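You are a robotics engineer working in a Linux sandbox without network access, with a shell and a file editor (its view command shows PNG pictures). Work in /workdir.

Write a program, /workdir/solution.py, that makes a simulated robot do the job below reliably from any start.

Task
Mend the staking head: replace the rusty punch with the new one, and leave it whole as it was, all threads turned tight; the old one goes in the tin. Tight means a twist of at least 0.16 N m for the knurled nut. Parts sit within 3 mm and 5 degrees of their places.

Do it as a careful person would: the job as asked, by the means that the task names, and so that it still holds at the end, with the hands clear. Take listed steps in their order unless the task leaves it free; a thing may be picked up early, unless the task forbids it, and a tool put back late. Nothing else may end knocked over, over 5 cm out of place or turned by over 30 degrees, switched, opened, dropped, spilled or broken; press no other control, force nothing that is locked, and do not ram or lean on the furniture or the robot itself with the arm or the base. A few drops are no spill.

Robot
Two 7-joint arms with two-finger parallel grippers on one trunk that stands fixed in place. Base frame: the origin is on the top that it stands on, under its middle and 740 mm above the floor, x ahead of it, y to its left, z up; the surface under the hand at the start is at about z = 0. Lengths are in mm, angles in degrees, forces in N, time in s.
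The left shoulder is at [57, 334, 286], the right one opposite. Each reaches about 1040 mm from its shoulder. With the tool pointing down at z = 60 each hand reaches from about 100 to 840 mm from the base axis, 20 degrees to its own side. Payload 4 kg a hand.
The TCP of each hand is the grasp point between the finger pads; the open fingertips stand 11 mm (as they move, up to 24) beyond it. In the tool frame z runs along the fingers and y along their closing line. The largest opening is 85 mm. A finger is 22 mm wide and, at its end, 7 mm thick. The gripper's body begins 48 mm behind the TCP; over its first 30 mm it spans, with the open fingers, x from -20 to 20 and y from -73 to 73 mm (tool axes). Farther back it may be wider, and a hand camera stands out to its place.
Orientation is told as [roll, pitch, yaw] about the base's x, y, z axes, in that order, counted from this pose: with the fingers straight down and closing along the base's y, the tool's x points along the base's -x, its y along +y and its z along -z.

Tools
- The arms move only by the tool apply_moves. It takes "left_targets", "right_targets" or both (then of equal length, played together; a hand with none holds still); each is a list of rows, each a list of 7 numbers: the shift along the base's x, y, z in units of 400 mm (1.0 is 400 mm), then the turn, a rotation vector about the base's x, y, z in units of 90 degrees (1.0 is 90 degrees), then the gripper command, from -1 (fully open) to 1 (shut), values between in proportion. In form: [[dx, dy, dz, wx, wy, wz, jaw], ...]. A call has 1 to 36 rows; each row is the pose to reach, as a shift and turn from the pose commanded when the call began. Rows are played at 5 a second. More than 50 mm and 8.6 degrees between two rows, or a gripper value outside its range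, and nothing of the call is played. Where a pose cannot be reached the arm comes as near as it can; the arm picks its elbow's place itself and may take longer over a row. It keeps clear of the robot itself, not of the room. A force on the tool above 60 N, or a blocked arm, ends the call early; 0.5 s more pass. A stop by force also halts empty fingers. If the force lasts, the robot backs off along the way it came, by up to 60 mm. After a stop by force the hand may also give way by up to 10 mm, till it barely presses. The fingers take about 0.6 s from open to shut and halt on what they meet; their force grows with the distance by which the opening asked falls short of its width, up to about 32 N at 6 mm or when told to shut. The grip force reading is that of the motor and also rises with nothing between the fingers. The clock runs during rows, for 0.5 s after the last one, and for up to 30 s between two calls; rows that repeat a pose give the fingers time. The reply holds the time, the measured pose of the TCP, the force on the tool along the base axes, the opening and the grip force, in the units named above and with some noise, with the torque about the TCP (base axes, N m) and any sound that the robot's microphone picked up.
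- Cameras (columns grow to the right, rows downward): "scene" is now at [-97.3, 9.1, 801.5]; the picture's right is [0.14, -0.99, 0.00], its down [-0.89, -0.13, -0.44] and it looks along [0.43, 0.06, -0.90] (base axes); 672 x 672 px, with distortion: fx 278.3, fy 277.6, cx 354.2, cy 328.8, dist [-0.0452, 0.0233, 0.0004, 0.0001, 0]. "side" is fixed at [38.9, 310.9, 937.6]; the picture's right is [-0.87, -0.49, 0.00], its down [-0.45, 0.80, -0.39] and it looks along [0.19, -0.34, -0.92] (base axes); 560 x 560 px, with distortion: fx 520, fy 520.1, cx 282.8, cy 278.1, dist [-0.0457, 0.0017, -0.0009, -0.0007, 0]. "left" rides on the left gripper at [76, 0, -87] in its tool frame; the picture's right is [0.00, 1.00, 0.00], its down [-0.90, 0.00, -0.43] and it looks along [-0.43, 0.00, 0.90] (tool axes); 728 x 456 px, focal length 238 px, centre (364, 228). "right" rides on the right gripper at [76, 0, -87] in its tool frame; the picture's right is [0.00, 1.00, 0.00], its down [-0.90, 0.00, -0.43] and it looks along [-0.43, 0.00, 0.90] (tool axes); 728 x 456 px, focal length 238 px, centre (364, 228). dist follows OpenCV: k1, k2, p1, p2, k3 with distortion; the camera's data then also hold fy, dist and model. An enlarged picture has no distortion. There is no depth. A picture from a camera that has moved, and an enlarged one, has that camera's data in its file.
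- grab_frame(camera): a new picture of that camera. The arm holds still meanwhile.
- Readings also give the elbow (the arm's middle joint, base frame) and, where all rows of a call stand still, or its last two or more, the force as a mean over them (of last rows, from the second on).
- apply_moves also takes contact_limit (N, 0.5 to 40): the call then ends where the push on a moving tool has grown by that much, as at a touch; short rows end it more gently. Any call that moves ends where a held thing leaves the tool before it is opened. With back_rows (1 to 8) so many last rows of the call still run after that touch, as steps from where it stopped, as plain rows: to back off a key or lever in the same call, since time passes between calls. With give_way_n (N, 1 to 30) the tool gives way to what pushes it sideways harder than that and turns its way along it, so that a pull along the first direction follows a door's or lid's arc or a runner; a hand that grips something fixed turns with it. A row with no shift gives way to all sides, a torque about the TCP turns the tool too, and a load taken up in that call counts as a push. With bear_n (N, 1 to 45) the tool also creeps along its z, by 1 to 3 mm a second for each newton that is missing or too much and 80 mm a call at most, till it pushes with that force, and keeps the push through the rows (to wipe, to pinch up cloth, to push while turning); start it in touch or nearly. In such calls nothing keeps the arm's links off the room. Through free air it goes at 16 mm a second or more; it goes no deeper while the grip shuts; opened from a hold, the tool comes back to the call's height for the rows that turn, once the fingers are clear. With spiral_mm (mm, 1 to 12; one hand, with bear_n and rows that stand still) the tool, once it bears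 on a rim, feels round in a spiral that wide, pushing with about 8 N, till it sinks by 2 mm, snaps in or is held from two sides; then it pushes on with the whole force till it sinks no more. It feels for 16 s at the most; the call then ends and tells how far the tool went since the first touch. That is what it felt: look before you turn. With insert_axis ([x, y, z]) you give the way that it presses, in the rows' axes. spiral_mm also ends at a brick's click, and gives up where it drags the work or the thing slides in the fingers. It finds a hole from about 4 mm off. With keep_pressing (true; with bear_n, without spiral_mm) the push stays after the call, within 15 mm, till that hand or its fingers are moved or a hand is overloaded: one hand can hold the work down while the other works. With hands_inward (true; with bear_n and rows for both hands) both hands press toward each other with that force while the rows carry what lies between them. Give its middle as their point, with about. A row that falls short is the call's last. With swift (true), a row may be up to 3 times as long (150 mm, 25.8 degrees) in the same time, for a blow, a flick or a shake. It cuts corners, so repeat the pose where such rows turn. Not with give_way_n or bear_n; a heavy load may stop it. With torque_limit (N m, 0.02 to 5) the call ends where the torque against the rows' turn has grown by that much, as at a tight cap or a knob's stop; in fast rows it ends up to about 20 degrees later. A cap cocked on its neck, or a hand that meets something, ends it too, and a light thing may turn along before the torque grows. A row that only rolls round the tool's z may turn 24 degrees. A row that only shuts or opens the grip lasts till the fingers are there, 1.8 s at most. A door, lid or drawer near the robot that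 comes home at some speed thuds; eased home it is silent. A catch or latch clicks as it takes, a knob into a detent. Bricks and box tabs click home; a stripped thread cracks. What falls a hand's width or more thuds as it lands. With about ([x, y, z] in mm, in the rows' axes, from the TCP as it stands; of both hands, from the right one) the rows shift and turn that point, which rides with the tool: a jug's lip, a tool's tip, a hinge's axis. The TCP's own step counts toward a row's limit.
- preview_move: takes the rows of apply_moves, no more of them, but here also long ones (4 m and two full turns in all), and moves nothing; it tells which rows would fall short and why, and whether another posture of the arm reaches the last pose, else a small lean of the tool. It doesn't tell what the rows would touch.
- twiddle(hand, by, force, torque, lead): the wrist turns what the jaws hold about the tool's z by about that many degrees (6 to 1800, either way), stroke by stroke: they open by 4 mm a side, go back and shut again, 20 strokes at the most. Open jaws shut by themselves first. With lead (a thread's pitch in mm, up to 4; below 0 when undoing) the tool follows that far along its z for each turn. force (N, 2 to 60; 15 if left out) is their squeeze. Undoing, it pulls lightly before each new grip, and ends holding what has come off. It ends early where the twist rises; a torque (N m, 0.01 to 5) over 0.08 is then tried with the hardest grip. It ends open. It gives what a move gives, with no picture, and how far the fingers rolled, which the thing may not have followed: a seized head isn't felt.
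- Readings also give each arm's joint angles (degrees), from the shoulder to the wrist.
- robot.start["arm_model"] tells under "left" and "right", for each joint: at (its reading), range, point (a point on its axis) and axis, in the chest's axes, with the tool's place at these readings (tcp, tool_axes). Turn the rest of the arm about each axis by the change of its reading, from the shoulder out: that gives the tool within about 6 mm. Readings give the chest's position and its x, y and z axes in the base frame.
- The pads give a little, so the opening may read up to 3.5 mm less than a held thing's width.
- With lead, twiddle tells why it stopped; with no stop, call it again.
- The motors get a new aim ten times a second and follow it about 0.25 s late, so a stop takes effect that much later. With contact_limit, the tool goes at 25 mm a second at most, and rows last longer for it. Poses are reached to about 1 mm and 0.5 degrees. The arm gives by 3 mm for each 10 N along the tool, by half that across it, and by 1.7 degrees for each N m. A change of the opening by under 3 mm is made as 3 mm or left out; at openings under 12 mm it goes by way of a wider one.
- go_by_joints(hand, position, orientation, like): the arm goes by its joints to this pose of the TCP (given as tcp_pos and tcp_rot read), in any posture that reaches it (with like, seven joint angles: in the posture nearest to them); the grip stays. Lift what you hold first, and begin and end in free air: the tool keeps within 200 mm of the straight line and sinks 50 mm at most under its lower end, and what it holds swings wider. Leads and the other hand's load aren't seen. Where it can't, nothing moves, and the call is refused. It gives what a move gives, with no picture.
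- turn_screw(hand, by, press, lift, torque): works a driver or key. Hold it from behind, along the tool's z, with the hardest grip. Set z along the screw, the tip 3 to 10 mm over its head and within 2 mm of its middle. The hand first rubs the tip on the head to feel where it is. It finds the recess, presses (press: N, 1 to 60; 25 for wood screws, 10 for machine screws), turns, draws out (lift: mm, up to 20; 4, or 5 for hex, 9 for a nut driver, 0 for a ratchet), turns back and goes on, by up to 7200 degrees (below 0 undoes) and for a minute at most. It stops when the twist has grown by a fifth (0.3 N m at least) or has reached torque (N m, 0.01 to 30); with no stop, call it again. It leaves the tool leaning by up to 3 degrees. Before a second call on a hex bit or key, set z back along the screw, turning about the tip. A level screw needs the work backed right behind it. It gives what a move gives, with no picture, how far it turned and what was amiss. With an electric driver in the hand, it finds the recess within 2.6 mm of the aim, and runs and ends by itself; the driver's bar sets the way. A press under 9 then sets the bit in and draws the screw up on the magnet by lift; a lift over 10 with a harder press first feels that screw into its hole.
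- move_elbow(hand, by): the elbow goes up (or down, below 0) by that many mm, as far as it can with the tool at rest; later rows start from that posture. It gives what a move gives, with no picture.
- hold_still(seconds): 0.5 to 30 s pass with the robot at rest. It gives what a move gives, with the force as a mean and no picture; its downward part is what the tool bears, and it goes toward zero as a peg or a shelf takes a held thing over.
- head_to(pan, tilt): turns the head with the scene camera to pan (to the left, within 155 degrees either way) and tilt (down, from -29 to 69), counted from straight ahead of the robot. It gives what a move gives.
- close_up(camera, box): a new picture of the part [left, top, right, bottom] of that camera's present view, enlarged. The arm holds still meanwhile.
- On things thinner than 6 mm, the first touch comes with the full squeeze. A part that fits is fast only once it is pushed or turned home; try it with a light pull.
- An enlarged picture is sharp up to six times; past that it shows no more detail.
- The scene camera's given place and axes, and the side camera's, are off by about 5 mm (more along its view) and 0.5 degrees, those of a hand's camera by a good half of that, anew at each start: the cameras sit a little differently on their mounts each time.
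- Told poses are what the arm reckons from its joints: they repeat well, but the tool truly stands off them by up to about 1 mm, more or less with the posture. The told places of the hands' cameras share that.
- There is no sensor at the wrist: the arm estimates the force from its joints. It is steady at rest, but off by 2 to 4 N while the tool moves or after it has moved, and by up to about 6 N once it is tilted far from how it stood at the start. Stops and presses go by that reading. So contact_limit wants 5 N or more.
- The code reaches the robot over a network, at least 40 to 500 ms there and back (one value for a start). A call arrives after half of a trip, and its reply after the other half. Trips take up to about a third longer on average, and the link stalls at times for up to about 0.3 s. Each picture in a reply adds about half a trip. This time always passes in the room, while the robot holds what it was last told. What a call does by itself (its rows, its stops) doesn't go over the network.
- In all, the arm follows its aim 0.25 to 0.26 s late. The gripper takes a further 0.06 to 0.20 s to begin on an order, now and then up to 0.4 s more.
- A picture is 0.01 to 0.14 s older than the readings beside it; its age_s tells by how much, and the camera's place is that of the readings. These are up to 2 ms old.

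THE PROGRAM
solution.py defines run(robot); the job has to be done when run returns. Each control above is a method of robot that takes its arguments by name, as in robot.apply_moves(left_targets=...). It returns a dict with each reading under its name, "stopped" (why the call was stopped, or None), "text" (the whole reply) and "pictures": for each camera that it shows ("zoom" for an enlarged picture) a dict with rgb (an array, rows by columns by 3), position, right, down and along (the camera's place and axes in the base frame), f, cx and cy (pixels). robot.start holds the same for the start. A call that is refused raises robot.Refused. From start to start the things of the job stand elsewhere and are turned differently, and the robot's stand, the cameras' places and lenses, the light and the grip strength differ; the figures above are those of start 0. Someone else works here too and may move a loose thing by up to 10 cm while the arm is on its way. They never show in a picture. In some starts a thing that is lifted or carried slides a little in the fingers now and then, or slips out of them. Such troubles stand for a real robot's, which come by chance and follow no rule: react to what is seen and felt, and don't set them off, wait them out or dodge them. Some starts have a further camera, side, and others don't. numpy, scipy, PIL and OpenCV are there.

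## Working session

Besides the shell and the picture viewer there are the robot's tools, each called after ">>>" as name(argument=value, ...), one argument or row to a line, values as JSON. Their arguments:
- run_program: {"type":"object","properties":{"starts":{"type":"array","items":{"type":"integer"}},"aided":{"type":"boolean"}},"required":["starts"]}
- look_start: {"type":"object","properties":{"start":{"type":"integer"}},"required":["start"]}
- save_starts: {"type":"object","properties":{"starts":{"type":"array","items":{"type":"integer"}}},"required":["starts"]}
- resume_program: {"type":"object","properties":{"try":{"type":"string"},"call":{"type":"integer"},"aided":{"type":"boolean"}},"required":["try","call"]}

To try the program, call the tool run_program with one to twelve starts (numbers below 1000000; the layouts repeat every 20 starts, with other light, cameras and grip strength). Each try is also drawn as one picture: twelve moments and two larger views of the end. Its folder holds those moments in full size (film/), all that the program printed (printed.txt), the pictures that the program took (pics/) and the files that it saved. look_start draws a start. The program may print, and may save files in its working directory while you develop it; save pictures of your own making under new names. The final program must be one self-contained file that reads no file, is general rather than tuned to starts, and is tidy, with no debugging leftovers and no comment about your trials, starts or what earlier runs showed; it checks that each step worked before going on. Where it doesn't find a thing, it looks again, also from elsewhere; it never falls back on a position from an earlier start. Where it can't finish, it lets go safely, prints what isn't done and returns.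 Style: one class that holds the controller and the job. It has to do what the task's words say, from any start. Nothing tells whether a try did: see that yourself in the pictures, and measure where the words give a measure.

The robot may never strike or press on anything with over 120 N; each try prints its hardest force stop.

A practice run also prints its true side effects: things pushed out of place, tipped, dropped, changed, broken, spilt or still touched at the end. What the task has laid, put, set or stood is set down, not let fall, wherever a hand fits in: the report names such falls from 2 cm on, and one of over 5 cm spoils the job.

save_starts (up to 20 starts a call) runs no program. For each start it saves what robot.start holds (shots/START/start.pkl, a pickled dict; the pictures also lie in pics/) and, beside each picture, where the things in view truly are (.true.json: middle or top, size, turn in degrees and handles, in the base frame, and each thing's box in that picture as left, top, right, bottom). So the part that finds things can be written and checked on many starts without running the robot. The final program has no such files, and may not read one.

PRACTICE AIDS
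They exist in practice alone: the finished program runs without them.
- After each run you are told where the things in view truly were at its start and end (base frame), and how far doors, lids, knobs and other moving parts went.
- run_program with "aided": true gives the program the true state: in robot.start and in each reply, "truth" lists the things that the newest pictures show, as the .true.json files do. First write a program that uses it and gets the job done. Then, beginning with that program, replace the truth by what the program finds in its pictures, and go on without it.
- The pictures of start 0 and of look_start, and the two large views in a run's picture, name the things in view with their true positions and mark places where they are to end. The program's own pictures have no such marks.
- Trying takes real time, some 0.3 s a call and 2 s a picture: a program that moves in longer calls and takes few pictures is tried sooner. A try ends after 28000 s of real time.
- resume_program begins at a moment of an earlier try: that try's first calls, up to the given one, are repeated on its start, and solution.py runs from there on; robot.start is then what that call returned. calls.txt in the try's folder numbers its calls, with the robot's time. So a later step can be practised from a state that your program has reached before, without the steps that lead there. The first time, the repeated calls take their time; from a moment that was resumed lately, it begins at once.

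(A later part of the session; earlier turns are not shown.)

```bash
cd /workdir; sed -n 900,1400p dev/core.py
```

```text
        self.map_bench(view)
        return view

    def find_head(self, view):
        """Place the head by its dark square plate with bench round it, unless it is known better."""
        bench = self.flatten(view, self.coloured(view, 'bench'), PLATE_TOP)
        plate = self.flatten(view, self.coloured(view, 'slate'), PLATE_TOP) * (1 - bench)
        plate[np.linalg.norm(MAP, axis=2) < 70] = 0
        span = np.arange(-110, 111, CELL)
        offsets = np.stack(np.meshgrid(span, span, indexing='ij'), -1)
        found = []
        for yaw in range(0, 90, 5):
            edge = self.distance(self.prism((0, 0), 0, (60, 60), yaw=yaw), offsets)
            score = self.mean_over(plate, np.abs(edge + 8) < 8) * self.mean_over(bench, np.abs(edge - 8) < 8)
            found.append((score.max(), MAP[np.unravel_index(score.argmax(), score.shape)], yaw))
        score, at, yaw = max(found, key=lambda entry: entry[0])
        if score > 0.4:
            self.head_yaw = yaw
            if self.head is None or np.linalg.norm(at - self.head[:2]) > 7:
                self.head = np.r_[at, 0.0]

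    def rectangles(self, view, colour, top, closing):
        """The footprints of upright things of one colour: (middle, sides with the longer first, yaw)."""
        mask = self.coloured(view, colour)
        layer = np.uint8(self.flatten(view, mask, 0) * self.flatten(view, mask, top) > 0.5)
        layer = cv2.morphologyEx(layer, cv2.MORPH_OPEN, np.ones((2, 2), np.uint8))
        count, labels = cv2.connectedComponents(cv2.dilate(layer, np.ones((closing, closing), np.uint8)))
        for label in range(1, count):
            points = MAP[(labels == label) & (layer > 0)]
            if len(points) > 300:
                middle, sides, yaw = cv2.minAreaRect(np.float32(points))
                yield np.array(middle), np.sort(sides)[::-1], yaw + 90 * (sides[0] < sides[1])

    def find_tin(self, view):
        for middle, sides, yaw in self.rectangles(view, 'orange', TIN_TOP, 15):
            if np.abs(sides - [130, 100]).max() < 22:
                return self.prism(middle, TIN_TOP, (55, 40), 10, yaw)
        return None

    def find_block(self, view):
        """A white block of the right size with bench round it."""
        bench = self.ring_mean(self.flatten(view, self.coloured(view, 'bench'), 0), 54, 64)
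        found = [(np.abs(sides - [70, 60]).max() + 30 * (1 - self.on_map(bench, middle)), middle, yaw)
                 for middle, sides, yaw in self.rectangles(view, 'white', BLOCK_TOP, 3)]
        misfit, middle, yaw = min(found, key=lambda entry: entry[0], default=(np.inf, None, None))
        return self.prism(middle, BLOCK_TOP, (35, 30), yaw=yaw) if misfit < 30 else None

    def find_tin_from_hand(self):
        for lift in (0, 110, 100):
            if lift:
                self.move([self.raised(self.stance(), lift)])
            tin = self.find_tin(self.picture(self.hand))
            if tin:
                self.tin = tin
                return
        raise RuntimeError('the tin is not seen from the hand')

    def map_bench(self, view):
        """Note the tin, the block, the bare bench and the leaflet: a big white sheet that shows the cap."""
        self.tin, self.block = self.find_tin(view) or self.tin, self.find_block(view) or self.block
        flat = self.flatten(view, view.rgb, 0)
        bench = self.flatten(view, self.coloured(view, 'bench'), 0) * (1 - self.unlike(flat, cv2.medianBlur(flat, 15)))
        self.free = cv2.distanceTransform(np.uint8(self.ring_mean(bench, 0, 4) > 0.65), cv2.DIST_L2, 3) * CELL
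        yellow = self.flatten(view, self.coloured(view, 'yellow'), 0)
        white = np.uint8(self.flatten(view, self.coloured(view, 'white'), 0) > 0.5)
        white[np.linalg.norm(MAP - self.head[:2], axis=2) < 90] = 0
        outside = np.ones_like(white)
        for contour in cv2.findContours(cv2.morphologyEx(white, cv2.MORPH_CLOSE, np.ones((3, 3), np.uint8)),
                                        cv2.RETR_EXTERNAL, cv2.CHAIN_APPROX_SIMPLE)[0]:
            sheet = cv2.fillPoly(np.zeros_like(white), [contour], 1) > 0
            if sheet.sum() * CELL ** 2 > 15000 and yellow[sheet].sum() * CELL ** 2 > 400:
                outside[sheet] = 0
        self.leaflet = cv2.distanceTransform(outside, cv2.DIST_L2, 3).clip(0, 500) * CELL

    # ------------------------------------------------------------------ finding a part again

    def search(self, part):
        """Look on the head from two sides, then over the bench; a poor match counts only once nothing better shows."""
        view, yaw = self.survey(), None
        for _ in range(2 * self.belongs_on_top(part)):
            self.look_from_above(self.head + UP * 120, on_head=True, not_from=yaw)
            yaw, pose = self.stance()[3], self.see_on_head(part, 16)
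            if pose is not None:
                self.stack.append(part)
                return pose
        pose, quality = None, FIT_OK
        for count, point in enumerate(self.candidates(part, view)):
            pose, quality = max((pose, quality), self.identify(part, point), key=lambda fit: fit[1])
            if pose is not None and quality > FIT_SURE - 0.025 * count:
                break
        if pose is None:
            raise RuntimeError(f'the {part} is not found')
        return pose

    def candidates(self, part, view):
        """Places where a part may be, from the head's view and then from the hand's; each is brought into sight."""
        for point in self.sightings(part, view, 4) + [np.r_[self.block.at, BLOCK_TOP]] * (part == NEW):
            if self.look_from_above(point):
                yield point
        for radius, yaw in product((60, 200), (0, 90, -90, 180)):
            if self.look_from_above(self.head + radius * self.heading(yaw) + UP * PLATE_TOP):
                yield from self.sightings(part, self.picture(self.hand), 4)

    def belongs_on_top(self, part):
        return len(self.stack) == {OLD: 0, NEW: 0, COLLAR: 1, NUT: 2, CAP: 3}[part]

    def look_from_above(self, point, on_head=False, not_from=None):
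        """Bring a hand camera to where it sees a point; tell whether that worked."""
        options = []
        for yaw in range(0, 360, 30):
            for pitch in (0, 25, -25):
                stance = np.array([*point[:2], 0, yaw, pitch], float)
                stance[2] = self.clear_height(stance) + 15
                sight = np.linspace(stance[:3] + self.frame(stance) @ CAMERA_AT, point, 30)
                prisms = [prism for prism in self.obstacles(on_head=on_head) if prism.top > point[2] + 5]
                hidden = 3 * max(20 - self.gap(sight, prisms, point), 0)
                repeated = 150 * (not_from is not None and abs(self.wrap(yaw - not_from)) < 80)
                options.append((self.crowding(stance, None, 70) + hidden + repeated, stance, 70))
        return self.go_with_best_hand(options, 0) is not None

    def sightings(self, part, view, count):
        """The likeliest places of a part in a view: spots of its size that stand out and were not there at first."""
        spec = PARTS[part]
        height = spec.radius
        flat = self.flatten(view, view.rgb, height)
        usual = cv2.medianBlur(flat, 2 * int(spec.radius * 1.3 + 6) + 1)
        odd = self.unlike(flat, usual) * (0.3 + self.flatten(view, self.coloured(view, spec.colour), height))
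        known = np.zeros(view.rgb.shape[:2], np.uint8)
        if view.tool is None:
            odd *= self.unlike(flat, self.flatten(view, self.first_view.rgb, height))
        else:
            known[int(0.64 * len(known)):] = 1
        solids = [self.prism_of(other, pose) for other, pose in self.places.items()
                  if pose is not None and other not in self.stack]
        spans = [(prism.at, 0, prism.top, prism.radius + prism.half.max()) for prism in solids + self.head_fittings()]
        for at, low, high, radius in spans + [(self.head[:2], BODY_TOP, self.stack_top(), 19)]:
            ring = [at + (radius + 3) * self.heading(yaw)[:2] for yaw in range(0, 360, 30)]
            outline = self.project(view, np.array([(*xy, z) for xy in ring for z in (low, high)]))
            cv2.fillConvexPoly(known, cv2.convexHull(np.int32(outline.clip(-5000, 5000))), 1)
        odd *= self.flatten(view, 1 - np.float32(known), height) * (self.leaflet > 0)
        odd /= 1 + (np.linalg.norm(MAP - self.head[:2], axis=2) / 400) ** 2
        size = 0.7 * spec.radius / CELL
        score = cv2.GaussianBlur(odd, (0, 0), size) - cv2.GaussianBlur(odd, (0, 0), 4 * size)
        points = []
        while len(points) < count and score.max() > 0.02:
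            at = MAP[np.unravel_index(score.argmax(), score.shape)]
            score[np.linalg.norm(MAP - at, axis=2) < 15 + spec.radius] = 0
            ray = (np.r_[at, height] - view.eye) / (height - view.eye[2])
            tops = [prism.top for prism in self.platforms()
                    if self.distance(prism, (view.eye + ray * (prism.top + height - view.eye[2]))[:2]) < 0]
            ground = max(tops, default=0)
            points.append(np.r_[(view.eye + ray * (ground + height - view.eye[2]))[:2], ground])
        return points

    @staticmethod
    def unlike(image, other):
        """From 0 to 1, how much two images differ beyond their exposure."""
        ratio = np.log((np.float32(image) + 20) / (np.float32(other) + 20))
        ratio -= np.median(ratio[image.max(2) > 0], 0)
        return np.clip((np.abs(ratio).max(2) - 0.1) / 0.25, 0, 1)

    def identify(self, part, point):
        """The best pose of a part near a point, whether it stands, stands on its head or lies, and its quality."""
        spec = PARTS[part]
        reach = 14 + spec.length / 4
        view = self.close_view(point + UP * spec.radius, reach + spec.length * 0.6)
        fits = [(None, 0)]
        for ground in {0} | {prism.top for prism in self.platforms() if self.distance(prism, point[:2]) < 15}:
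            base = view.eye + (point + UP * spec.radius - view.eye) * (
                (ground + spec.radius - view.eye[2]) / (point[2] + spec.radius - view.eye[2])) - UP * spec.radius
            lying = [(base + UP * spec.radius - axis * spec.length / 2, self.axes_along(axis))
                     for axis in map(self.heading, range(0, 360, 10))]
            kinds = [[(base, LEVEL)], lying]
            if part == NEW and ground == BLOCK_TOP:
                kinds.append([(np.r_[base[:2], BLOCK_FLOOR], LEVEL)])
            for poses in kinds:
                pose, quality = self.fit_loose(view, part, poses, reach)
                doubts = sum(np.linalg.norm(miss[:2] - self.middle(part, pose)[:2]) < 25 for miss in self.misses)
                fits.append((pose, quality * self.could_rest(part, pose) - 0.06 * doubts))
        return max(fits, key=lambda fit: fit[1])

    def could_rest(self, part, pose):
        """Whether a part has something under it and is not inside another thing."""
        xy, low = self.middle(part, pose)[:2], self.bottom(part, pose)
        if part == NEW and self.stands(pose) and self.distance(self.block, xy) < -5:
            return low > BLOCK_FLOOR - 3.5
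        carried = low < 3.5 or any(abs(low - prism.top) < 3.5 for prism in self.platforms() if self.distance(prism, xy) < 5)
        return carried and all(self.distance(prism, xy) > -3 for prism in self.obstacles(part)
                               if prism.top > low + 2.5 and prism is not self.tin)

    # ------------------------------------------------------------------ measuring parts

    def see_loose(self, part, pose, reach):
        """The exact pose of a part that should be within reach of a given one, or None."""
        view = self.close_view(self.middle(part, pose), reach + PARTS[part].length * 0.45 + PARTS[part].radius)
        pose, quality = self.fit_loose(view, part, [pose], reach)
        return pose if quality > FIT_OK else None

    def fit_loose(self, view, part, poses, reach):
        """Fit a part that rests on a flat top, also end for end; return its pose and the quality."""
        spec, standing = PARTS[part], self.stands(poses[0])
        sunk = part == NEW and standing and self.distance(self.block, poses[0][0][:2]) < 5
        model = Record(solids=[(spec.shape, 0)], others=[], floor=BLOCK_TOP if sunk else -np.inf)
        freedom = self.freedom(np.diag([3, 3, 1]), np.diag([0.01, 0.01, 0] if standing else [0.04, 0.04, 0.15]))
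        pose, quality = self.fit(view, model, poses, LEVEL[:2], reach, freedom)
        flipped = (pose[0] + pose[1][:, 2] * spec.length, pose[1] * [1, -1, -1])
        if part == COLLAR and pose[1][2, 2] < -0.7:
            pose = flipped
        elif part in (CAP, NUT):
            pose, quality = max((pose, quality), self.fit(view, model, [flipped], LEVEL[:2], 1.5, freedom),
                                key=lambda fit: fit[1] + 0.04 * (fit[0] is pose))
        return pose, quality * self.colour_fits(view, part, pose)

    def colour_fits(self, view, part, pose):
        """Whether a fitted part has its colour: this tells brass from screw heads and rust from steel."""
        spec = PARTS[part]
        if part == NUT:
            return True
        mask = np.zeros(view.rgb.shape[:2], np.uint8)
        ring = [spec.radius * self.heading(yaw) + UP * z
                for yaw in range(0, 360, 30) for z in (0, min(spec.length, 5 * spec.radius))]
        outline = self.project(view, pose[0] + np.array(ring) @ pose[1].T)
        cv2.fillConvexPoly(mask, cv2.convexHull(np.int32(outline.clip(-5000, 5000))), 1)
        share = (self.coloured(view, 'orange' if part == NEW else spec.colour) * mask).sum() / max(mask.sum(), 1)
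        return share < 0.6 if part == NEW else share > 0.15

    def view_of_head(self, reach=8):
        top = self.stack_top()
        return self.close_view(self.head + UP * (top + BODY_TOP) / 2, reach + 22 + 0.3 * (top - BODY_TOP))

    def find_axis(self, view, reach, covered_by=None):
        """Place the head by the holder and the parts that sit on it; tell whether that worked."""
        solids = [('holder', 0)] + [(PARTS[part].shape, PARTS[part].seat) for part in self.stack if part != covered_by]
        others = [(PARTS[covered_by].shape, (self.head + UP * PARTS[covered_by].seat, LEVEL))] if covered_by else []
        if self.held:
            others.append((PARTS[self.held.part].shape, self.held_pose(self.stance())))
        model = Record(solids=solids, others=others, floor=-np.inf)
        pose, quality = self.fit(view, model, [(self.head * [1, 1, 0], LEVEL)], LEVEL[:2], reach,
                                 self.freedom(np.diag([3, 3, 1]), np.zeros((0, 3))))
        if quality > FIT_OK - 0.1:
            self.head = pose[0]
        return quality > FIT_OK - 0.1

    def see_on_head(self, part, reach=6):
        """The pose of a part on top of the head, or None if it is not there."""
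        spec = PARTS[part]
        view = self.view_of_head(reach) if part in self.stack else self.close_view(self.head + UP * 112, 62)
< truncated lines 248-264 >
...e how the part sits in the fingers; tell whether it has slid."""
        part, spec = self.held.part, PARTS[self.held.part]
        view = self.close_view(self.middle(part, self.held_pose(self.stance())), 12 + spec.length * 0.4 + spec.radius)
        origin, axes = view.tool
        pose, has_slid = self.fit_held(view, spec, (origin + axes @ self.held.pose[0], axes @ self.held.pose[1]))
        self.held = self.grasp(part, pose, view.tool)
        return has_slid

    def fit_held(self, view, spec, expected):
        """Fit a held part where it should be, and where its weight may have drawn and turned it."""
        x, y, z = view.tool[1].T
        across = np.cross(y, UP)
        model = Record(solids=[(spec.shape, 0)], others=[], floor=-np.inf)
        kept, kept_quality = self.fit(view, model, [expected], [x, z], 0.3,
                                      self.freedom([0.3 * x, 0.3 * y, 0.3 * z], [0.01 * x, 0.004 * y]))
        pivot = view.tool[0] + z * (self.tip(view.width) - 6)
        turned = [(pivot + turn @ (expected[0] - pivot) - 5 * UP, turn @ expected[1])
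                  for turn in Rotation.from_rotvec(np.outer(np.arange(-30, 31, 5), y), degrees=True).as_matrix()]
        slid, slid_quality = self.fit(view, model, turned, [0.3 * across, UP], 8,
                                      self.freedom([0.6 * across, 0.3 * y, 2 * UP], [0.01 * x, 0.03 * y]))
        has_slid = slid_quality > max(kept_quality + 0.1, FIT_OK - 0.1)
        return slid if has_slid else kept, has_slid

    # ------------------------------------------------------------------ calibrating a hand camera

    def calibrate(self):
        """Find the camera's true place on the hand from how it sees the finger pads against the bench."""
        at = np.r_[max(self.head[0], 220), self.head[1] / 2, 235]
        options = []
        for yaw in range(0, 360, 30):
            behind = at[:2] + np.outer([130, 180, 230], self.heading(yaw)[:2])
            stance = np.r_[at, yaw, 0]
            options.append((self.rate(stance) - self.on_map(self.free, behind).clip(0, 70).mean(), stance, WIDE_OPEN))
        for _ in range(3):
            yaw = self.go_best(options, 0)[3]
            views = []
            for opening, box in ((85, (189, 230, 539, 449)), (40, (252, 225, 476, 365)), (14, (252, 225, 476, 365))):
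                self.fingers(opening)
                views.append(self.picture(self.hand, box))
            mount, quality = self.fit_mount(views)
            if quality > FIT_OK:
                self.mounts[self.hand] = mount
                return
            options = [option for option in options if abs(self.wrap(option[1][3] - yaw)) > 45]
        raise RuntimeError(f'the {self.hand} camera does not see its fingers')

    def fit_mount(self, views):
        def edges(view, pose):
            points, tangents = self.pad_edges(view.width)
            return pose[0] + (points - CAMERA_AT) @ pose[1].T, tangents @ pose[1].T

        for view in views:
            view.eye, view.axes = CAMERA_AT, CAMERA_AXES
            self.find_edges(view)
        pose = (CAMERA_AT, LEVEL)
        for reach, count in ((12.5, 21), (1.5, 7)):
            shifts = self.grid(LEVEL, reach, count)
            score = sum(self.agreement(view, *edges(view, pose), shifts, max(2, reach / count * view.f / 100)) for view in views)
            pose = (pose[0] + shifts[score.argmax()], LEVEL)
        pose = self.refine(views, edges, pose, self.freedom(3 * LEVEL, 0.006 * LEVEL))
        quality = np.mean([self.agreement(view, *edges(view, pose)) for view in views])
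        return (CAMERA_AT + (CAMERA_AT - pose[0]) @ pose[1], CAMERA_AXES @ pose[1]), quality

    def pad_edges(self, width):
        """Points and tangents of the edges of the pads that their camera sees, in the tool frame."""
        end = self.tip(width) + 0.002 * width
        root, half, corner, y = end - PAD.length, PAD.half, PAD.corner, width / 2 + 0.075
        sight = CAMERA_AT[[0, 2]] - (half - corner, end - corner)
        grazing = np.arctan2(sight[1], sight[0]) + np.arccos(corner / np.linalg.norm(sight))
        x, z = half - corner + corner * np.cos(grazing), end - corner + corner * np.sin(grazing)
        lines = [((half, y + PAD.rubber, root + 1), (half, y + PAD.rubber, end - corner), 24),
                 ((half, y + PAD.thick, root + 1), (half, y + PAD.thick, end - corner), 24),
                 ((-half, y, root + 1), (-half, y, end - corner), 24),
                 ((half, y + PAD.rubber + 0.7, root), (half, y + PAD.thick - 0.7, root), 8),
                 ((x, y + 0.7, z), (x, y + PAD.thick - 0.7, z), 12),
                 ((corner - half, y, end), (half - corner, y, end), 8)]
        arc = np.radians(np.linspace(10, 80, 8))
        points = np.vstack([np.linspace(a, b, count) for a, b, count in lines] + [
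            np.c_[corner - half - corner * np.cos(arc), np.full(8, y), end - corner + corner * np.sin(arc)]])
        tangents = np.vstack([np.tile(np.subtract(b, a), (count, 1)) for a, b, count in lines] + [
            np.c_[np.sin(arc), np.zeros(8), np.cos(arc)]])
        return np.vstack([points, points * [1, -1, 1]]), np.vstack([tangents, tangents * [1, -1, 1]])

    # ------------------------------------------------------------------ fitting edges

    def fit(self, view, model, poses, directions, reach, freedom):
        """Search the poses, shifted along two directions, for the best fit of a model; return it and its quality."""
        def edges(_, pose):
            return self.model_edges(view, model, pose)

        self.find_edges(view)
        scale = view.f / np.linalg.norm(poses[0][0] + model.solids[-1][1] * UP - view.eye)
        step = max(reach / 14, 2 / scale)
        shifts = self.grid(directions, reach, 2 * int(reach / step) + 1)
        starts = []
        for pose in poses:
            points, tangents = edges(view, pose)
            if len(points) >= 20:
                score = self.agreement(view, points, tangents, shifts, max(1.5, 0.6 * step * scale))
                starts.append((score.max(), (pose[0] + shifts[score.argmax()], pose[1])))
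        fits = [(poses[0], 0.0)]
        shifts = self.grid(directions, min(2 * step, reach), 13)
        for _, pose in sorted(starts, key=lambda start: -start[0])[:3]:
            pose = (pose[0] + shifts[self.agreement(view, *edges(view, pose), shifts).argmax()], pose[1])
            pose = self.refine([view], edges, pose, freedom)
            fits.append((pose, self.agreement(view, *edges(view, pose))[0]))
        return max(fits, key=lambda fit: fit[1])

    @staticmethod
    def freedom(shifts, turns):
        """Motions of one standard deviation as rows of (shift in mm, turn in radians)."""
        return np.vstack([np.c_[shifts, np.zeros((len(shifts), 3))], np.c_[np.zeros((len(turns), 3)), turns]])

    @staticmethod
    def grid(directions, reach, count):
        steps = np.linspace(-reach, reach, count) if count > 1 else [0]
        return np.stack(np.meshgrid(*[steps] * len(directions)), -1).reshape(-1, len(directions)) @ np.array(directions)

    @staticmethod
    def find_edges(view):
        """Add gradients to a view, and for each direction the distance to the nearest edge that runs so."""
        if view.near is not None:
            return
        image = cv2.GaussianBlur(np.sqrt(np.float32(view.rgb) + 6), (0, 0), 1.2)
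        view.gx, view.gy = gx, gy = cv2.Sobel(image, cv2.CV_32F, 1, 0) / 8, cv2.Sobel(image, cv2.CV_32F, 0, 1) / 8
        view.noise = max(float(np.median(np.hypot(gx, gy).max(2))), 0.012)
        scaled = [np.int16(np.clip(gradient * 100 / view.noise, -2e4, 2e4)) for gradient in (gx, gy)]
        edge = cv2.Canny(*scaled, 250, 450, L2gradient=True) > 0
        heading = np.arctan2(2 * (gx * gy).sum(2), (gx ** 2 - gy ** 2).sum(2)) / (2 * np.pi) * EDGE_BINS
        view.near = np.stack([cv2.distanceTransform(
            np.uint8(~edge | (np.abs((heading - index + EDGE_BINS / 2) % EDGE_BINS - EDGE_BINS / 2) > 1.1)),
            cv2.DIST_L2, 3) for index in range(EDGE_BINS)]).clip(0, 100)

    def normals(self, view, points, tangents):
        along = self.project(view, points + 0.01 * tangents) - self.project(view, points)
        return along[:, ::-1] * [-1, 1] / (np.linalg.norm(along, axis=1, keepdims=True) + 1e-12)

    def agreement(self, view, points, tangents, shifts=np.zeros((1, 3)), tolerance=1.5):
        """For each shift, the share of the model's edge points that lie on an edge of the picture."""
        normals = self.normals(view, points, tangents)
        bins = np.round(np.arctan2(normals[:, 1], normals[:, 0]) / np.pi * EDGE_BINS).astype(int) % EDGE_BINS
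        pixels = np.round(self.project(view, points + shifts[:, None])).astype(int)
        inner = pixels.clip(0, np.array(view.rgb.shape[1::-1]) - 1)
        near = view.near[bins, inner[..., 1], inner[..., 0]]
        return ((pixels == inner).all(2) * np.exp(-0.5 * (near / tolerance) ** 2)).sum(1) / max(len(points), 30)

    def refine(self, views, edges, pose, freedom):
        """Move a pose within its freedom till the model's edges lie on the picture's (Gauss-Newton)."""
        moved = np.zeros(len(freedom))
        for reach in (6, 4, 3, 2, 2, 2):
            matrix, pull = np.eye(len(freedom)), -moved
            for view in views:
                points, tangents = edges(view, pose)
                if len(points) < 5:
                    continue
                normals = self.normals(view, points, tangents)
                offsets, weights = self.edge_offsets(view, points, normals, reach)
                local = (points - view.eye) @ view.axes.T
                slopes = np.c_[normals, -(normals * local[:, :2]).sum(1) / local[:, 2]] * view.f / local[:, 2:] @ view.axes
                jacobian = np.c_[slopes, np.cross(points - pose[0], slopes)] @ freedom.T
                weighted = jacobian.T * weights / (1 + (2 * offsets / reach) ** 2) / 4
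                matrix, pull = matrix + weighted @ jacobian, pull + weighted @ offsets
            step = np.linalg.solve(matrix, pull)
            moved = moved + step
            motion = step @ freedom
            pose = (pose[0] + motion[:3], Rotation.from_rotvec(motion[3:]).as_matrix() @ pose[1])
        return pose

    def edge_offsets(self, view, points, normals, reach):
        """For each point, the pixels along its normal to the best edge, and the weight of that edge."""
        steps = np.arange(-reach - 1, reach + 1.01, 0.5)
        at = np.float32(self.project(view, points)[:, None] + steps[:, None] * normals[:, None])
        gx, gy = (cv2.remap(gradient, at[..., 0], at[..., 1], cv2.INTER_CUBIC) for gradient in (view.gx, view.gy))
        across = np.linalg.norm(gx * normals[:, None, :1] + gy * normals[:, None, 1:], axis=2)
        along = np.linalg.norm(gy * normals[:, None, :1] - gx * normals[:, None, 1:], axis=2)[:, 1:-1]
        before, peak, after = across[:, :-2], across[:, 1:-1], across[:, 2:]
        merit = ((peak >= before) & (peak > after) & (peak > 2 * along)) * peak ** 2 / (peak ** 2 + (6 * view.noise) ** 2)
        merit = merit * np.exp(-0.5 * (steps[1:-1] / reach) ** 2)
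        best = np.arange(len(points)), merit.argmax(1)
        curve = np.minimum(before[best] - 2 * peak[best] + after[best], -1e-9)
        return steps[1:-1][best[1]] + 0.25 * (before[best] - after[best]) / curve * (merit[best] > 0), merit[best]

    def model_edges(self, view, model, pose):
        """Points and tangents of the rings and silhouettes of a model that a view shows."""
        solids = [(shape, (pose[0] + height * pose[1][:, 2], pose[1])) for shape, height in model.solids]
        points, tangents = [], []
        for shape, (origin, axes) in solids:
            local, along = self.outline(SHAPES[shape], (view.eye - origin) @ axes)
            points.append(origin + local @ axes.T)
            tangents.append(along @ axes.T)
        points, tangents = np.vstack(points), np.vstack(tangents)
        shown = ~self.hidden(view, points, solids + model.others) & (points[:, 2] > model.floor)
        return points[shown], tangents[shown]

    @staticmethod
    def outline(shape, eye):
        """Points and tangents of a shape's sharp rings and of its silhouette from an eye."""
        points, tangents = [], []
        for height, radius, sharp in np.vstack([shape.outer, shape.bore]):
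            if sharp:
                angles = np.linspace(0, 2 * np.pi, int(np.clip(9 * radius, 12, 72)), endpoint=False)
                points.append(np.c_[radius * np.cos(angles), radius * np.sin(angles), np.full(len(angles), height)])
                tangents.append(np.c_[-np.sin(angles), np.cos(angles), np.zeros(len(angles))])
        for (z0, r0, _), (z1, r1, _) in zip(shape.outer, shape.outer[1:]):
            cosine = (r0 + (r1 - r0) * (eye[2] - z0) / (z1 - z0)) / np.hypot(*eye[:2]) if z1 - z0 >= 2 else 1
            if abs(cosine) < 1:
                count = int(np.clip((z1 - z0) / 0.7, 2, 30))
                for angle in np.arctan2(eye[1], eye[0]) + np.array([-1, 1]) * np.arccos(cosine):
                    low, high = (np.array([r * np.cos(angle), r * np.sin(angle), z]) for z, r in ((z0, r0), (z1, r1)))
                    points.append(low + np.outer((np.arange(count) + 0.5) / count, high - low))
                    tangents.append(np.tile(high - low, (count, 1)))
        return np.vstack(points), np.vstack(tangents)

    def hidden(self, view, points, solids):
        """Which points are out of the picture, behind a solid or behind the fingers."""
        pixels = self.project(view, points)
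        hidden = ((pixels < 3) | (pixels > np.array(view.rgb.shape[1::-1]) - 4)).any(1)
        toward = (view.eye - points) / np.linalg.norm(view.eye - points, axis=1, keepdims=True)
        samples = points[:, None] + (0.3 * 1.13 ** np.arange(50))[:, None] * toward[:, None]
        for name, (origin, axes) in solids:
            local, shape, skin = (samples - origin) @ axes, SHAPES[name], 0.12
            height, radius = local[..., 2], np.hypot(local[..., 0], local[..., 1])
            outer = np.minimum(*(np.interp(height + shift, *shape.outer.T[:2], left=0, right=0) for shift in (-skin, skin)))
            bore = np.interp(height, *shape.bore.T[:2], left=-1, right=-1)
            hidden |= ((radius < outer - skin) & (radius > bore + skin)).any(1)
        eye, local = (view.eye - view.tool[0]) @ view.tool[1], (points - view.tool[0]) @ view.tool[1]
        z, y = self.tip(view.width), view.width / 2
        for box in (((-11, y + 0.3, z - 38), (11, y + 7, z)), ((-7, y + 6, z - 38), (7, y + 13, z - 7)),
                    ((-19, y + 1, -70), (19, 70, z - 44)), ((-32, -40, -120), (32, 40, -62))):
            for side in ([1, 1, 1], [1, -1, 1]):
                crossings = (np.array(box)[:, None] - local * side) / ((eye - local) * side + 1e-9)
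                hidden |= crossings.min(0).max(1).clip(0) < crossings.max(0).min(1)
        return hidden


def run(robot):
    Mender(robot).run()
```

```bash
cd /workdir; cat dev/harness.py dev/f_drop.py dev/mk.sh dev/lg.sh dev/st.py dev/ed.py dev/ov.py; ls runs | tail -30
```

```text
# ---- development harness
import time, pickle, traceback, os
class Dev(Mender):
    def __init__(self, robot):
        if RESUME:
            self.__dict__.update(pickle.load(open('/workdir/runs/' + RESUME, 'rb'))); self.robot = robot; self.readings = robot.start
            self.pan = getattr(self, 'pan', 0); self.misses = getattr(self, 'misses', []); self.parked = set()
        else:
            super().__init__(robot)
        self.n = 0; self.logf = open('dev.log', 'w'); self.truth = {}; self.views = []; self.k = 0; self.skip = FROM
    def dump(self):
        d = {k: v for k, v in vars(self).items() if k not in ('robot', 'logf', 'views', 'readings')}
        d['lenses'] = {k: dict(v, rgb=np.zeros(v['rgb'].shape[:2], bool)) for k, v in d['lenses'].items()}
        pickle.dump(d, open('state_%d.pkl' % self.n, 'wb'))
    def log(self, *a):
        print(self.n, 't%.0f' % self.readings['clock'], self.hand[0], *a, file=self.logf, flush=True)
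    def call(self, name, **kw):
        self.n += 1
        try:
            r = super().call(name, **kw)
        except RuntimeError as e:
            self.log(name, 'RAISED', e); raise
        for t in r.get('truth', []):
            if 'centre' in t: self.truth[t['name']] = t
        opts = {k: v for k, v in kw.items() if 'targets' not in k and k not in ('box', 'hand')}
        extra = [l for l in r['text'].split('\n') if l.startswith('heard') or 'reach' in l or 'short' in l or 'rolled' in l]
        if name == 'preview_move':
            if 'every row' not in r['text']: self.log('preview', r['text'][22:200])
        elif name not in ('close_up', 'grab_frame'):
            self.log(name, np.round(self.stance(), 1).tolist(), 'w', self.width(), 'F', self.readings[self.hand + '_contact_force'], 'J7', self.readings[self.hand + '_joint angles'][6], opts or '', (r['stopped'] or '')[:70], extra or '')
        return r
    def tr(self, part):
        t = self.truth.get(part); return (t['centre'], t['yaw'], t['tilt']) if t else ''
    def picture(self, camera, box=None):
        v = super().picture(camera, box); self.k += 1; v.k = self.k
        d = dict(vars(v)); d['rgb'] = cv2.imencode('.jpg', v.rgb, [1, 97])[1]; d['truth'] = dict(self.truth); self.views.append(d)
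        return v
    def fit(self, view, model, poses, directions, reach, freedom):
        t = time.process_time(); pose, q = super().fit(view, model, poses, directions, reach, freedom)
        self.log('  fit v%d' % view.k, [s for s, _ in model.solids], 'n', len(poses), 'reach', reach, 'at', np.round(pose[0], 1).tolist(), 'axis', np.round(pose[1][:, 2], 2).tolist(), 'moved', np.round(pose[0] - poses[len(poses) // 2 if len(poses) == 13 else 0][0], 1).tolist(), 'q %.2f' % q, '%.1fs' % (time.process_time() - t))
        self.views[view.k - 1].setdefault('fits', []).append(dict(model=vars(model), pose=pose, q=q, poses=poses, directions=directions, reach=reach, freedom=freedom, uv=self.project(view, self.model_edges(view, model, pose)[0])))
        return pose, q
    def fit_mount(self, views):
        m, q = super().fit_mount(views); self.log('mount', np.round(m[0] - CAMERA_AT, 1), 'q %.2f' % q); return m, q
    def check_hold(self):
        s = super().check_hold(); self.log('hold', self.held.part, np.round(self.held.pose[0], 1), 'pitch %.1f' % self.resting_pitch(self.held.pose)[0], 'SLID' if s else '', self.tr(self.held.part))
        if s: print('slid', self.held.part, self.n)
        return s
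    def attempt(self, title, step, arguments):
        if self.skip and self.skip not in title: return True
        self.skip = None
        self.log('=====', title)
        if not RESUME and title[:3] in ('tak', 'put', 'fit'): self.dump()
        return super().attempt(title, step, arguments)
    def find_layout(self):
        super().find_layout(); self.log('layout', np.round(self.head), round(self.head_yaw), np.round(self.tin.at), np.round(self.block.at))
    def sightings(self, part, view, count):
        p = super().sightings(part, view, count); self.log('sightings v%d' % view.k, part, np.round(p).tolist(), self.tr(part)); return p
    def search(self, part):
        print('search', part, self.n); self.log('SEARCH', part); p = super().search(part); self.log('found', np.round(self.middle(part, p), 1), np.round(p[1][:, 2], 2), self.tr(part)); return p
    def go_best(self, options, lift, back=0, required=True):
        h = super().go_best(options, lift, back, required)
        if h is not None:
            c = [o for o in options if np.allclose(o[1][3:], h[3:])]; self.log('  went cost %.0f (best %.0f) opening %.0f' % (min(o[0] for o in c), min(o[0] for o in options), self.openings[self.hand]))
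        return h
    def make_room(self, part, pose):
        print('make room', part, self.n); self.log('MAKE ROOM', part); super().make_room(part, pose)
    def drop(self):
        """Fault injection: the part falls out of the fingers."""
        for jaw in (1 - 2 * (self.width() + 9) / 85, 1):
            self.robot.apply_moves(**{self.hand + '_targets': [[0] * 6 + [jaw]] * 2})
        self.n += 2; self.stay()
DEV = Dev
RESUME = FROM = None
def run(robot):
    d = DEV(robot)
    try:
        d.run()
    except Exception:
        print(traceback.format_exc()[-900:])
    finally:
        pickle.dump(d.views, open('views.pkl', 'wb'))
class F(Dev):
    COUNT = 3
    def run(self):
        self.rng = np.random.default_rng(int(abs(sum(self.robot.start['left_tcp_pos']) * 1000 + self.robot.start['pictures']['left']['rgb'].sum())))
        carries = [('take off the ' + CAP), 'take off the ' + NUT, 'take off the ' + COLLAR, 'put the ' + OLD, 'fit the ' + NEW, 'fit the ' + COLLAR, 'fit the ' + NUT, 'fit the ' + CAP]
        w = np.array([1, 1, 1.3, 1.3, 2.2, 1.3, 1, 1]); self.plan = list(self.rng.choice(carries, self.COUNT, replace=False, p=w / w.sum())); self.armed = False
        super().run()
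    def attempt(self, title, step, arguments):
        self.armed = any(title.startswith(p) for p in self.plan)
        return super().attempt(title, step, arguments)
    def call(self, name, **kw):
        key = self.hand + '_targets'
        if self.armed and self.held and name == 'apply_moves' and len(kw) == 1 and len(kw[key]) >= 5 and np.hypot(*kw[key][-1][:2]) * 400 > 60:
            rows = [list(r) for r in kw[key]][:30]; k = int(self.rng.integers(1, len(rows)))
            rows = rows[:k + 3] + [rows[min(k + 2, len(rows) - 1)]] * 5
            rows = [r[:6] + [1 - 2 * (self.width() + 9) / 85 if k <= i < k + 4 else 1] for i, r in enumerate(rows)]
            self.armed = False; print('INJECT', self.held.part, self.n + 1); self.log('INJECT', self.held.part, k)
            try:
                super().call(name, **{key: rows}); self.stay()
            finally: pass
        return super().call(name, **kw)
DEV = F
cd /workdir/dev; cat core.py harness.py "$@" > ../solution.py; python3 -m pyflakes core.py 2>/dev/null; python3 -c "import ast;ast.parse(open('../solution.py').read())"
# lg.sh run from to
awk -v a=$2 -v b=$3 '$1>=a && $1<=b' /workdir/runs/$1/dev.log | cut -c1-230 | sed 's/apply_moves/mv/; s/stopped in row/row/; s/(left hand): the force on the tool.*/TOUCH/; s/(right hand): the force on the tool.*/TOUCH/; s/contact_limit/cl/; s/, /,/g; s/ J7 [-0-9.]*//; s/-0.0,/0,/g; s/0.0,/0,/g'
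import sys, pickle, glob, importlib, numpy as np, cv2
sys.path.insert(0,'/workdir/dev')
import core
from core import *
from ds import mont
def state(path):
    m=core.Mender.__new__(core.Mender); m.__dict__.update(pickle.load(open('/workdir/runs/'+path,'rb'))); m.pan=getattr(m,"pan",0); m.misses=getattr(m,"misses",[]); return m
def states(run): return sorted((p.split('runs/')[1] for p in glob.glob(f'/workdir/runs/{run}/state_*.pkl')), key=lambda p:int(p.split('_')[-1][:-4]))
def px(xy): 
    i=(np.array(xy[:2])-MAP[0,0])/CELL; return (int(round(MAP.shape[1]-1-i[1])), int(round(MAP.shape[0]-1-i[0])))
def show(im): return np.ascontiguousarray(im[::-1,::-1])
def rep(pairs, f='/workdir/dev/core.py'):
    s=open(f).read()
    for a,b in pairs:
        assert s.count(a)==1,(s.count(a),a[:80])
        s=s.replace(a,b)
    open(f,'w').write(s)
def method(name, new, f='/workdir/dev/core.py'):
    import re
    s=open(f).read()
    m=re.search(r'(    @staticmethod\n)?    def '+name+r'\(.*?\n(?=\n    (def |@static|# ---)|\n\ndef run)',s,re.S)
    assert m,name
    s=s[:m.start()]+(new.strip('\n')+'\n' if new.strip() else '')+s[m.end()+(0 if new.strip() else 1):]
    open(f,'w').write(s)
# overlay: python3 ov.py run k1 k2 ... (fit index after colon)
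import sys; from ds import *
V=pickle.load(open(f'/workdir/runs/{sys.argv[1]}/views.pkl','rb')); ims=[]; lab=[]
for a in sys.argv[2:]:
    k,_,i=a.partition(':'); v=V[int(k)-1]; im=cv2.imdecode(v['rgb'],1); raw=im.copy(); t='v'+k
    F=v.get('fits',[])
    if F and i!='n':
        f=F[int(i) if i else -1]; t+=' q%.2f'%f['q']
        uv=f['uv']
        for u in uv: cv2.circle(im,(int(round(u[0]*4)),int(round(u[1]*4))),3,(255,0,255),-1,cv2.LINE_AA,2)
        if len(uv):
            c=(uv.min(0)+uv.max(0))/2; h=int(max(np.ptp(uv,axis=0).max()/2+25,70))
            cut=lambda x: cv2.resize(cv2.getRectSubPix(x,(2*h,2*h),tuple(map(float,c))),(380,380),interpolation=cv2.INTER_CUBIC)
            ims+=[cut(raw),cut(im)]; lab+=[t,'']; continue
    s=380/raw.shape[0]; w=cv2.resize(raw,None,fx=s,fy=s); w=np.pad(w,((0,0),(0,max(760-w.shape[1],0)),(0,0)))
    ims+=[np.ascontiguousarray(w[:,:380]),np.ascontiguousarray(w[:,380:760])]; lab+=[t,'']
mont(ims,4,labels=lab)
018_start11
018_start2
019_start7
020_start10
020_start12
020_start13
020_start14
020_start15
020_start16
020_start18
020_start3
020_start5
020_start6
020_start8
020_start9
021_start6
022_start6
023_start8
024_start20
024_start21
024_start22
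024_start23
024_start24
024_start25
024_start27
024_start29
024_start31
024_start36
024_start37
024_start39
```

```bash
cd /workdir; cat runs/024_start37/printed.txt | head -40; grep -n "=====\|INJECT\|SEARCH\|found\|layout\|RAISED" runs/024_start37/dev.log | head -60
```

```text
INJECT knurled nut 71
Trying to take off the knurled nut: the knurled nut left the fingers.
search knurled nut 76
Trying to put the rusty punch in the tin: no clear way leads there.
Trying to put the rusty punch in the tin: no clear way leads there.
Trying to put the rusty punch in the tin: no clear way leads there.
Trying to put the rusty punch in the tin: no clear way leads there.
Setting down: the rusty punch left the fingers.
search rusty punch 346
Trying to put the rusty punch in the tin: no clear way leads there.
Not done: put the rusty punch in the tin; fit the new punch; fit the brass collar; fit the knurled nut; fit the guard cap; take the hands away
1:0 t0 r ===== find the head, the tin and the new punch
22:23 t42 r layout [291.  19.   0.] 15 [221. 295.] [ 171. -145.]
23:23 t42 r ===== take off the guard cap
44:40 t76 r ===== take off the knurled nut
75:70 t212 r INJECT knurled nut 9
77:72 t217 r apply_moves RAISED the knurled nut left the fingers
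80:76 t224 r SEARCH knurled nut
99:89 t244 r found [402.6 148.9  16.6] [-0.19  0.98  0.01] ([402.0, 149.0, 15.0], -169.0, 90)
133:120 t304 l ===== take off the brass collar
154:137 t335 l ===== put the rusty punch in the tin
358:342 t542 r apply_moves RAISED the rusty punch left the fingers
361:346 t548 r SEARCH rusty punch
378:359 t570 r found [232.7 -76.3   4.9] [ 0.07  1.   -0.  ] ([233.0, -76.0, 5.0], 175.0, 90)
436:414 t621 r ===== take the hands away
```

```bash
cd /workdir; sed -n 1140,1168p dev/core.py; ls runs/024_start37 runs/024_start37/film
```

```text
            self.head = pose[0]
        return quality > FIT_OK - 0.1

    def see_on_head(self, part, reach=6):
        """The pose of a part on top of the head, or None if it is not there."""
        spec = PARTS[part]
        view = self.view_of_head(reach) if part in self.stack else self.close_view(self.head + UP * 112, 62)
        centred = part != CAP and self.find_axis(view, min(reach, 8), covered_by=part)
        below = [('holder', (self.head, LEVEL))]
        below += [(PARTS[other].shape, (self.head + UP * PARTS[other].seat, LEVEL)) for other in self.stack if other != part]
        model = Record(solids=[(spec.shape, 0)], others=below, floor=-np.inf)
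        poses = [(self.head + UP * (spec.seat + rise), LEVEL) for rise in np.arange(0, 13, 1.5 if centred else 4)]
        play = 0.4 if centred else 3
        pose, quality = self.fit(view, model, poses, LEVEL[:2], 0.5 if centred else reach,
                                 self.freedom(np.diag([play, play, 3]), 0.005 * LEVEL[:2]))
        if quality < FIT_OK - 0.16 * centred or not self.colour_fits(view, part, pose):
            return None
        if not centred:
            self.head[:2] = pose[0][:2]
        rise = pose[0][2] - self.head[2] - spec.seat
        return self.head + UP * (spec.seat + rise * (rise > SEAT_PLAY)), LEVEL

    def check_hold(self):
        """See how the part sits in the fingers; tell whether it has slid."""
        part, spec = self.held.part, PARTS[self.held.part]
        view = self.close_view(self.middle(part, self.held_pose(self.stance())), 12 + spec.length * 0.4 + spec.radius)
        origin, axes = view.tool
        pose, has_slid = self.fit_held(view, spec, (origin + axes @ self.held.pose[0], axes @ self.held.pose[1]))
        self.held = self.grasp(part, pose, view.tool)
runs/024_start37:
calls.txt
dev.log
film
film.png
pics
printed.txt
solution.py
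state_120.pkl
state_137.pkl
state_23.pkl
state_40.pkl
state_414.pkl
views.pkl

runs/024_start37/film:
00_0s.png
01_34s.png
02_54s.png
03_79s.png
04_159s.png
05_205s.png
06_244s.png
07_303s.png
08_357s.png
09_443s.png
10_522s.png
11_625s.png
```

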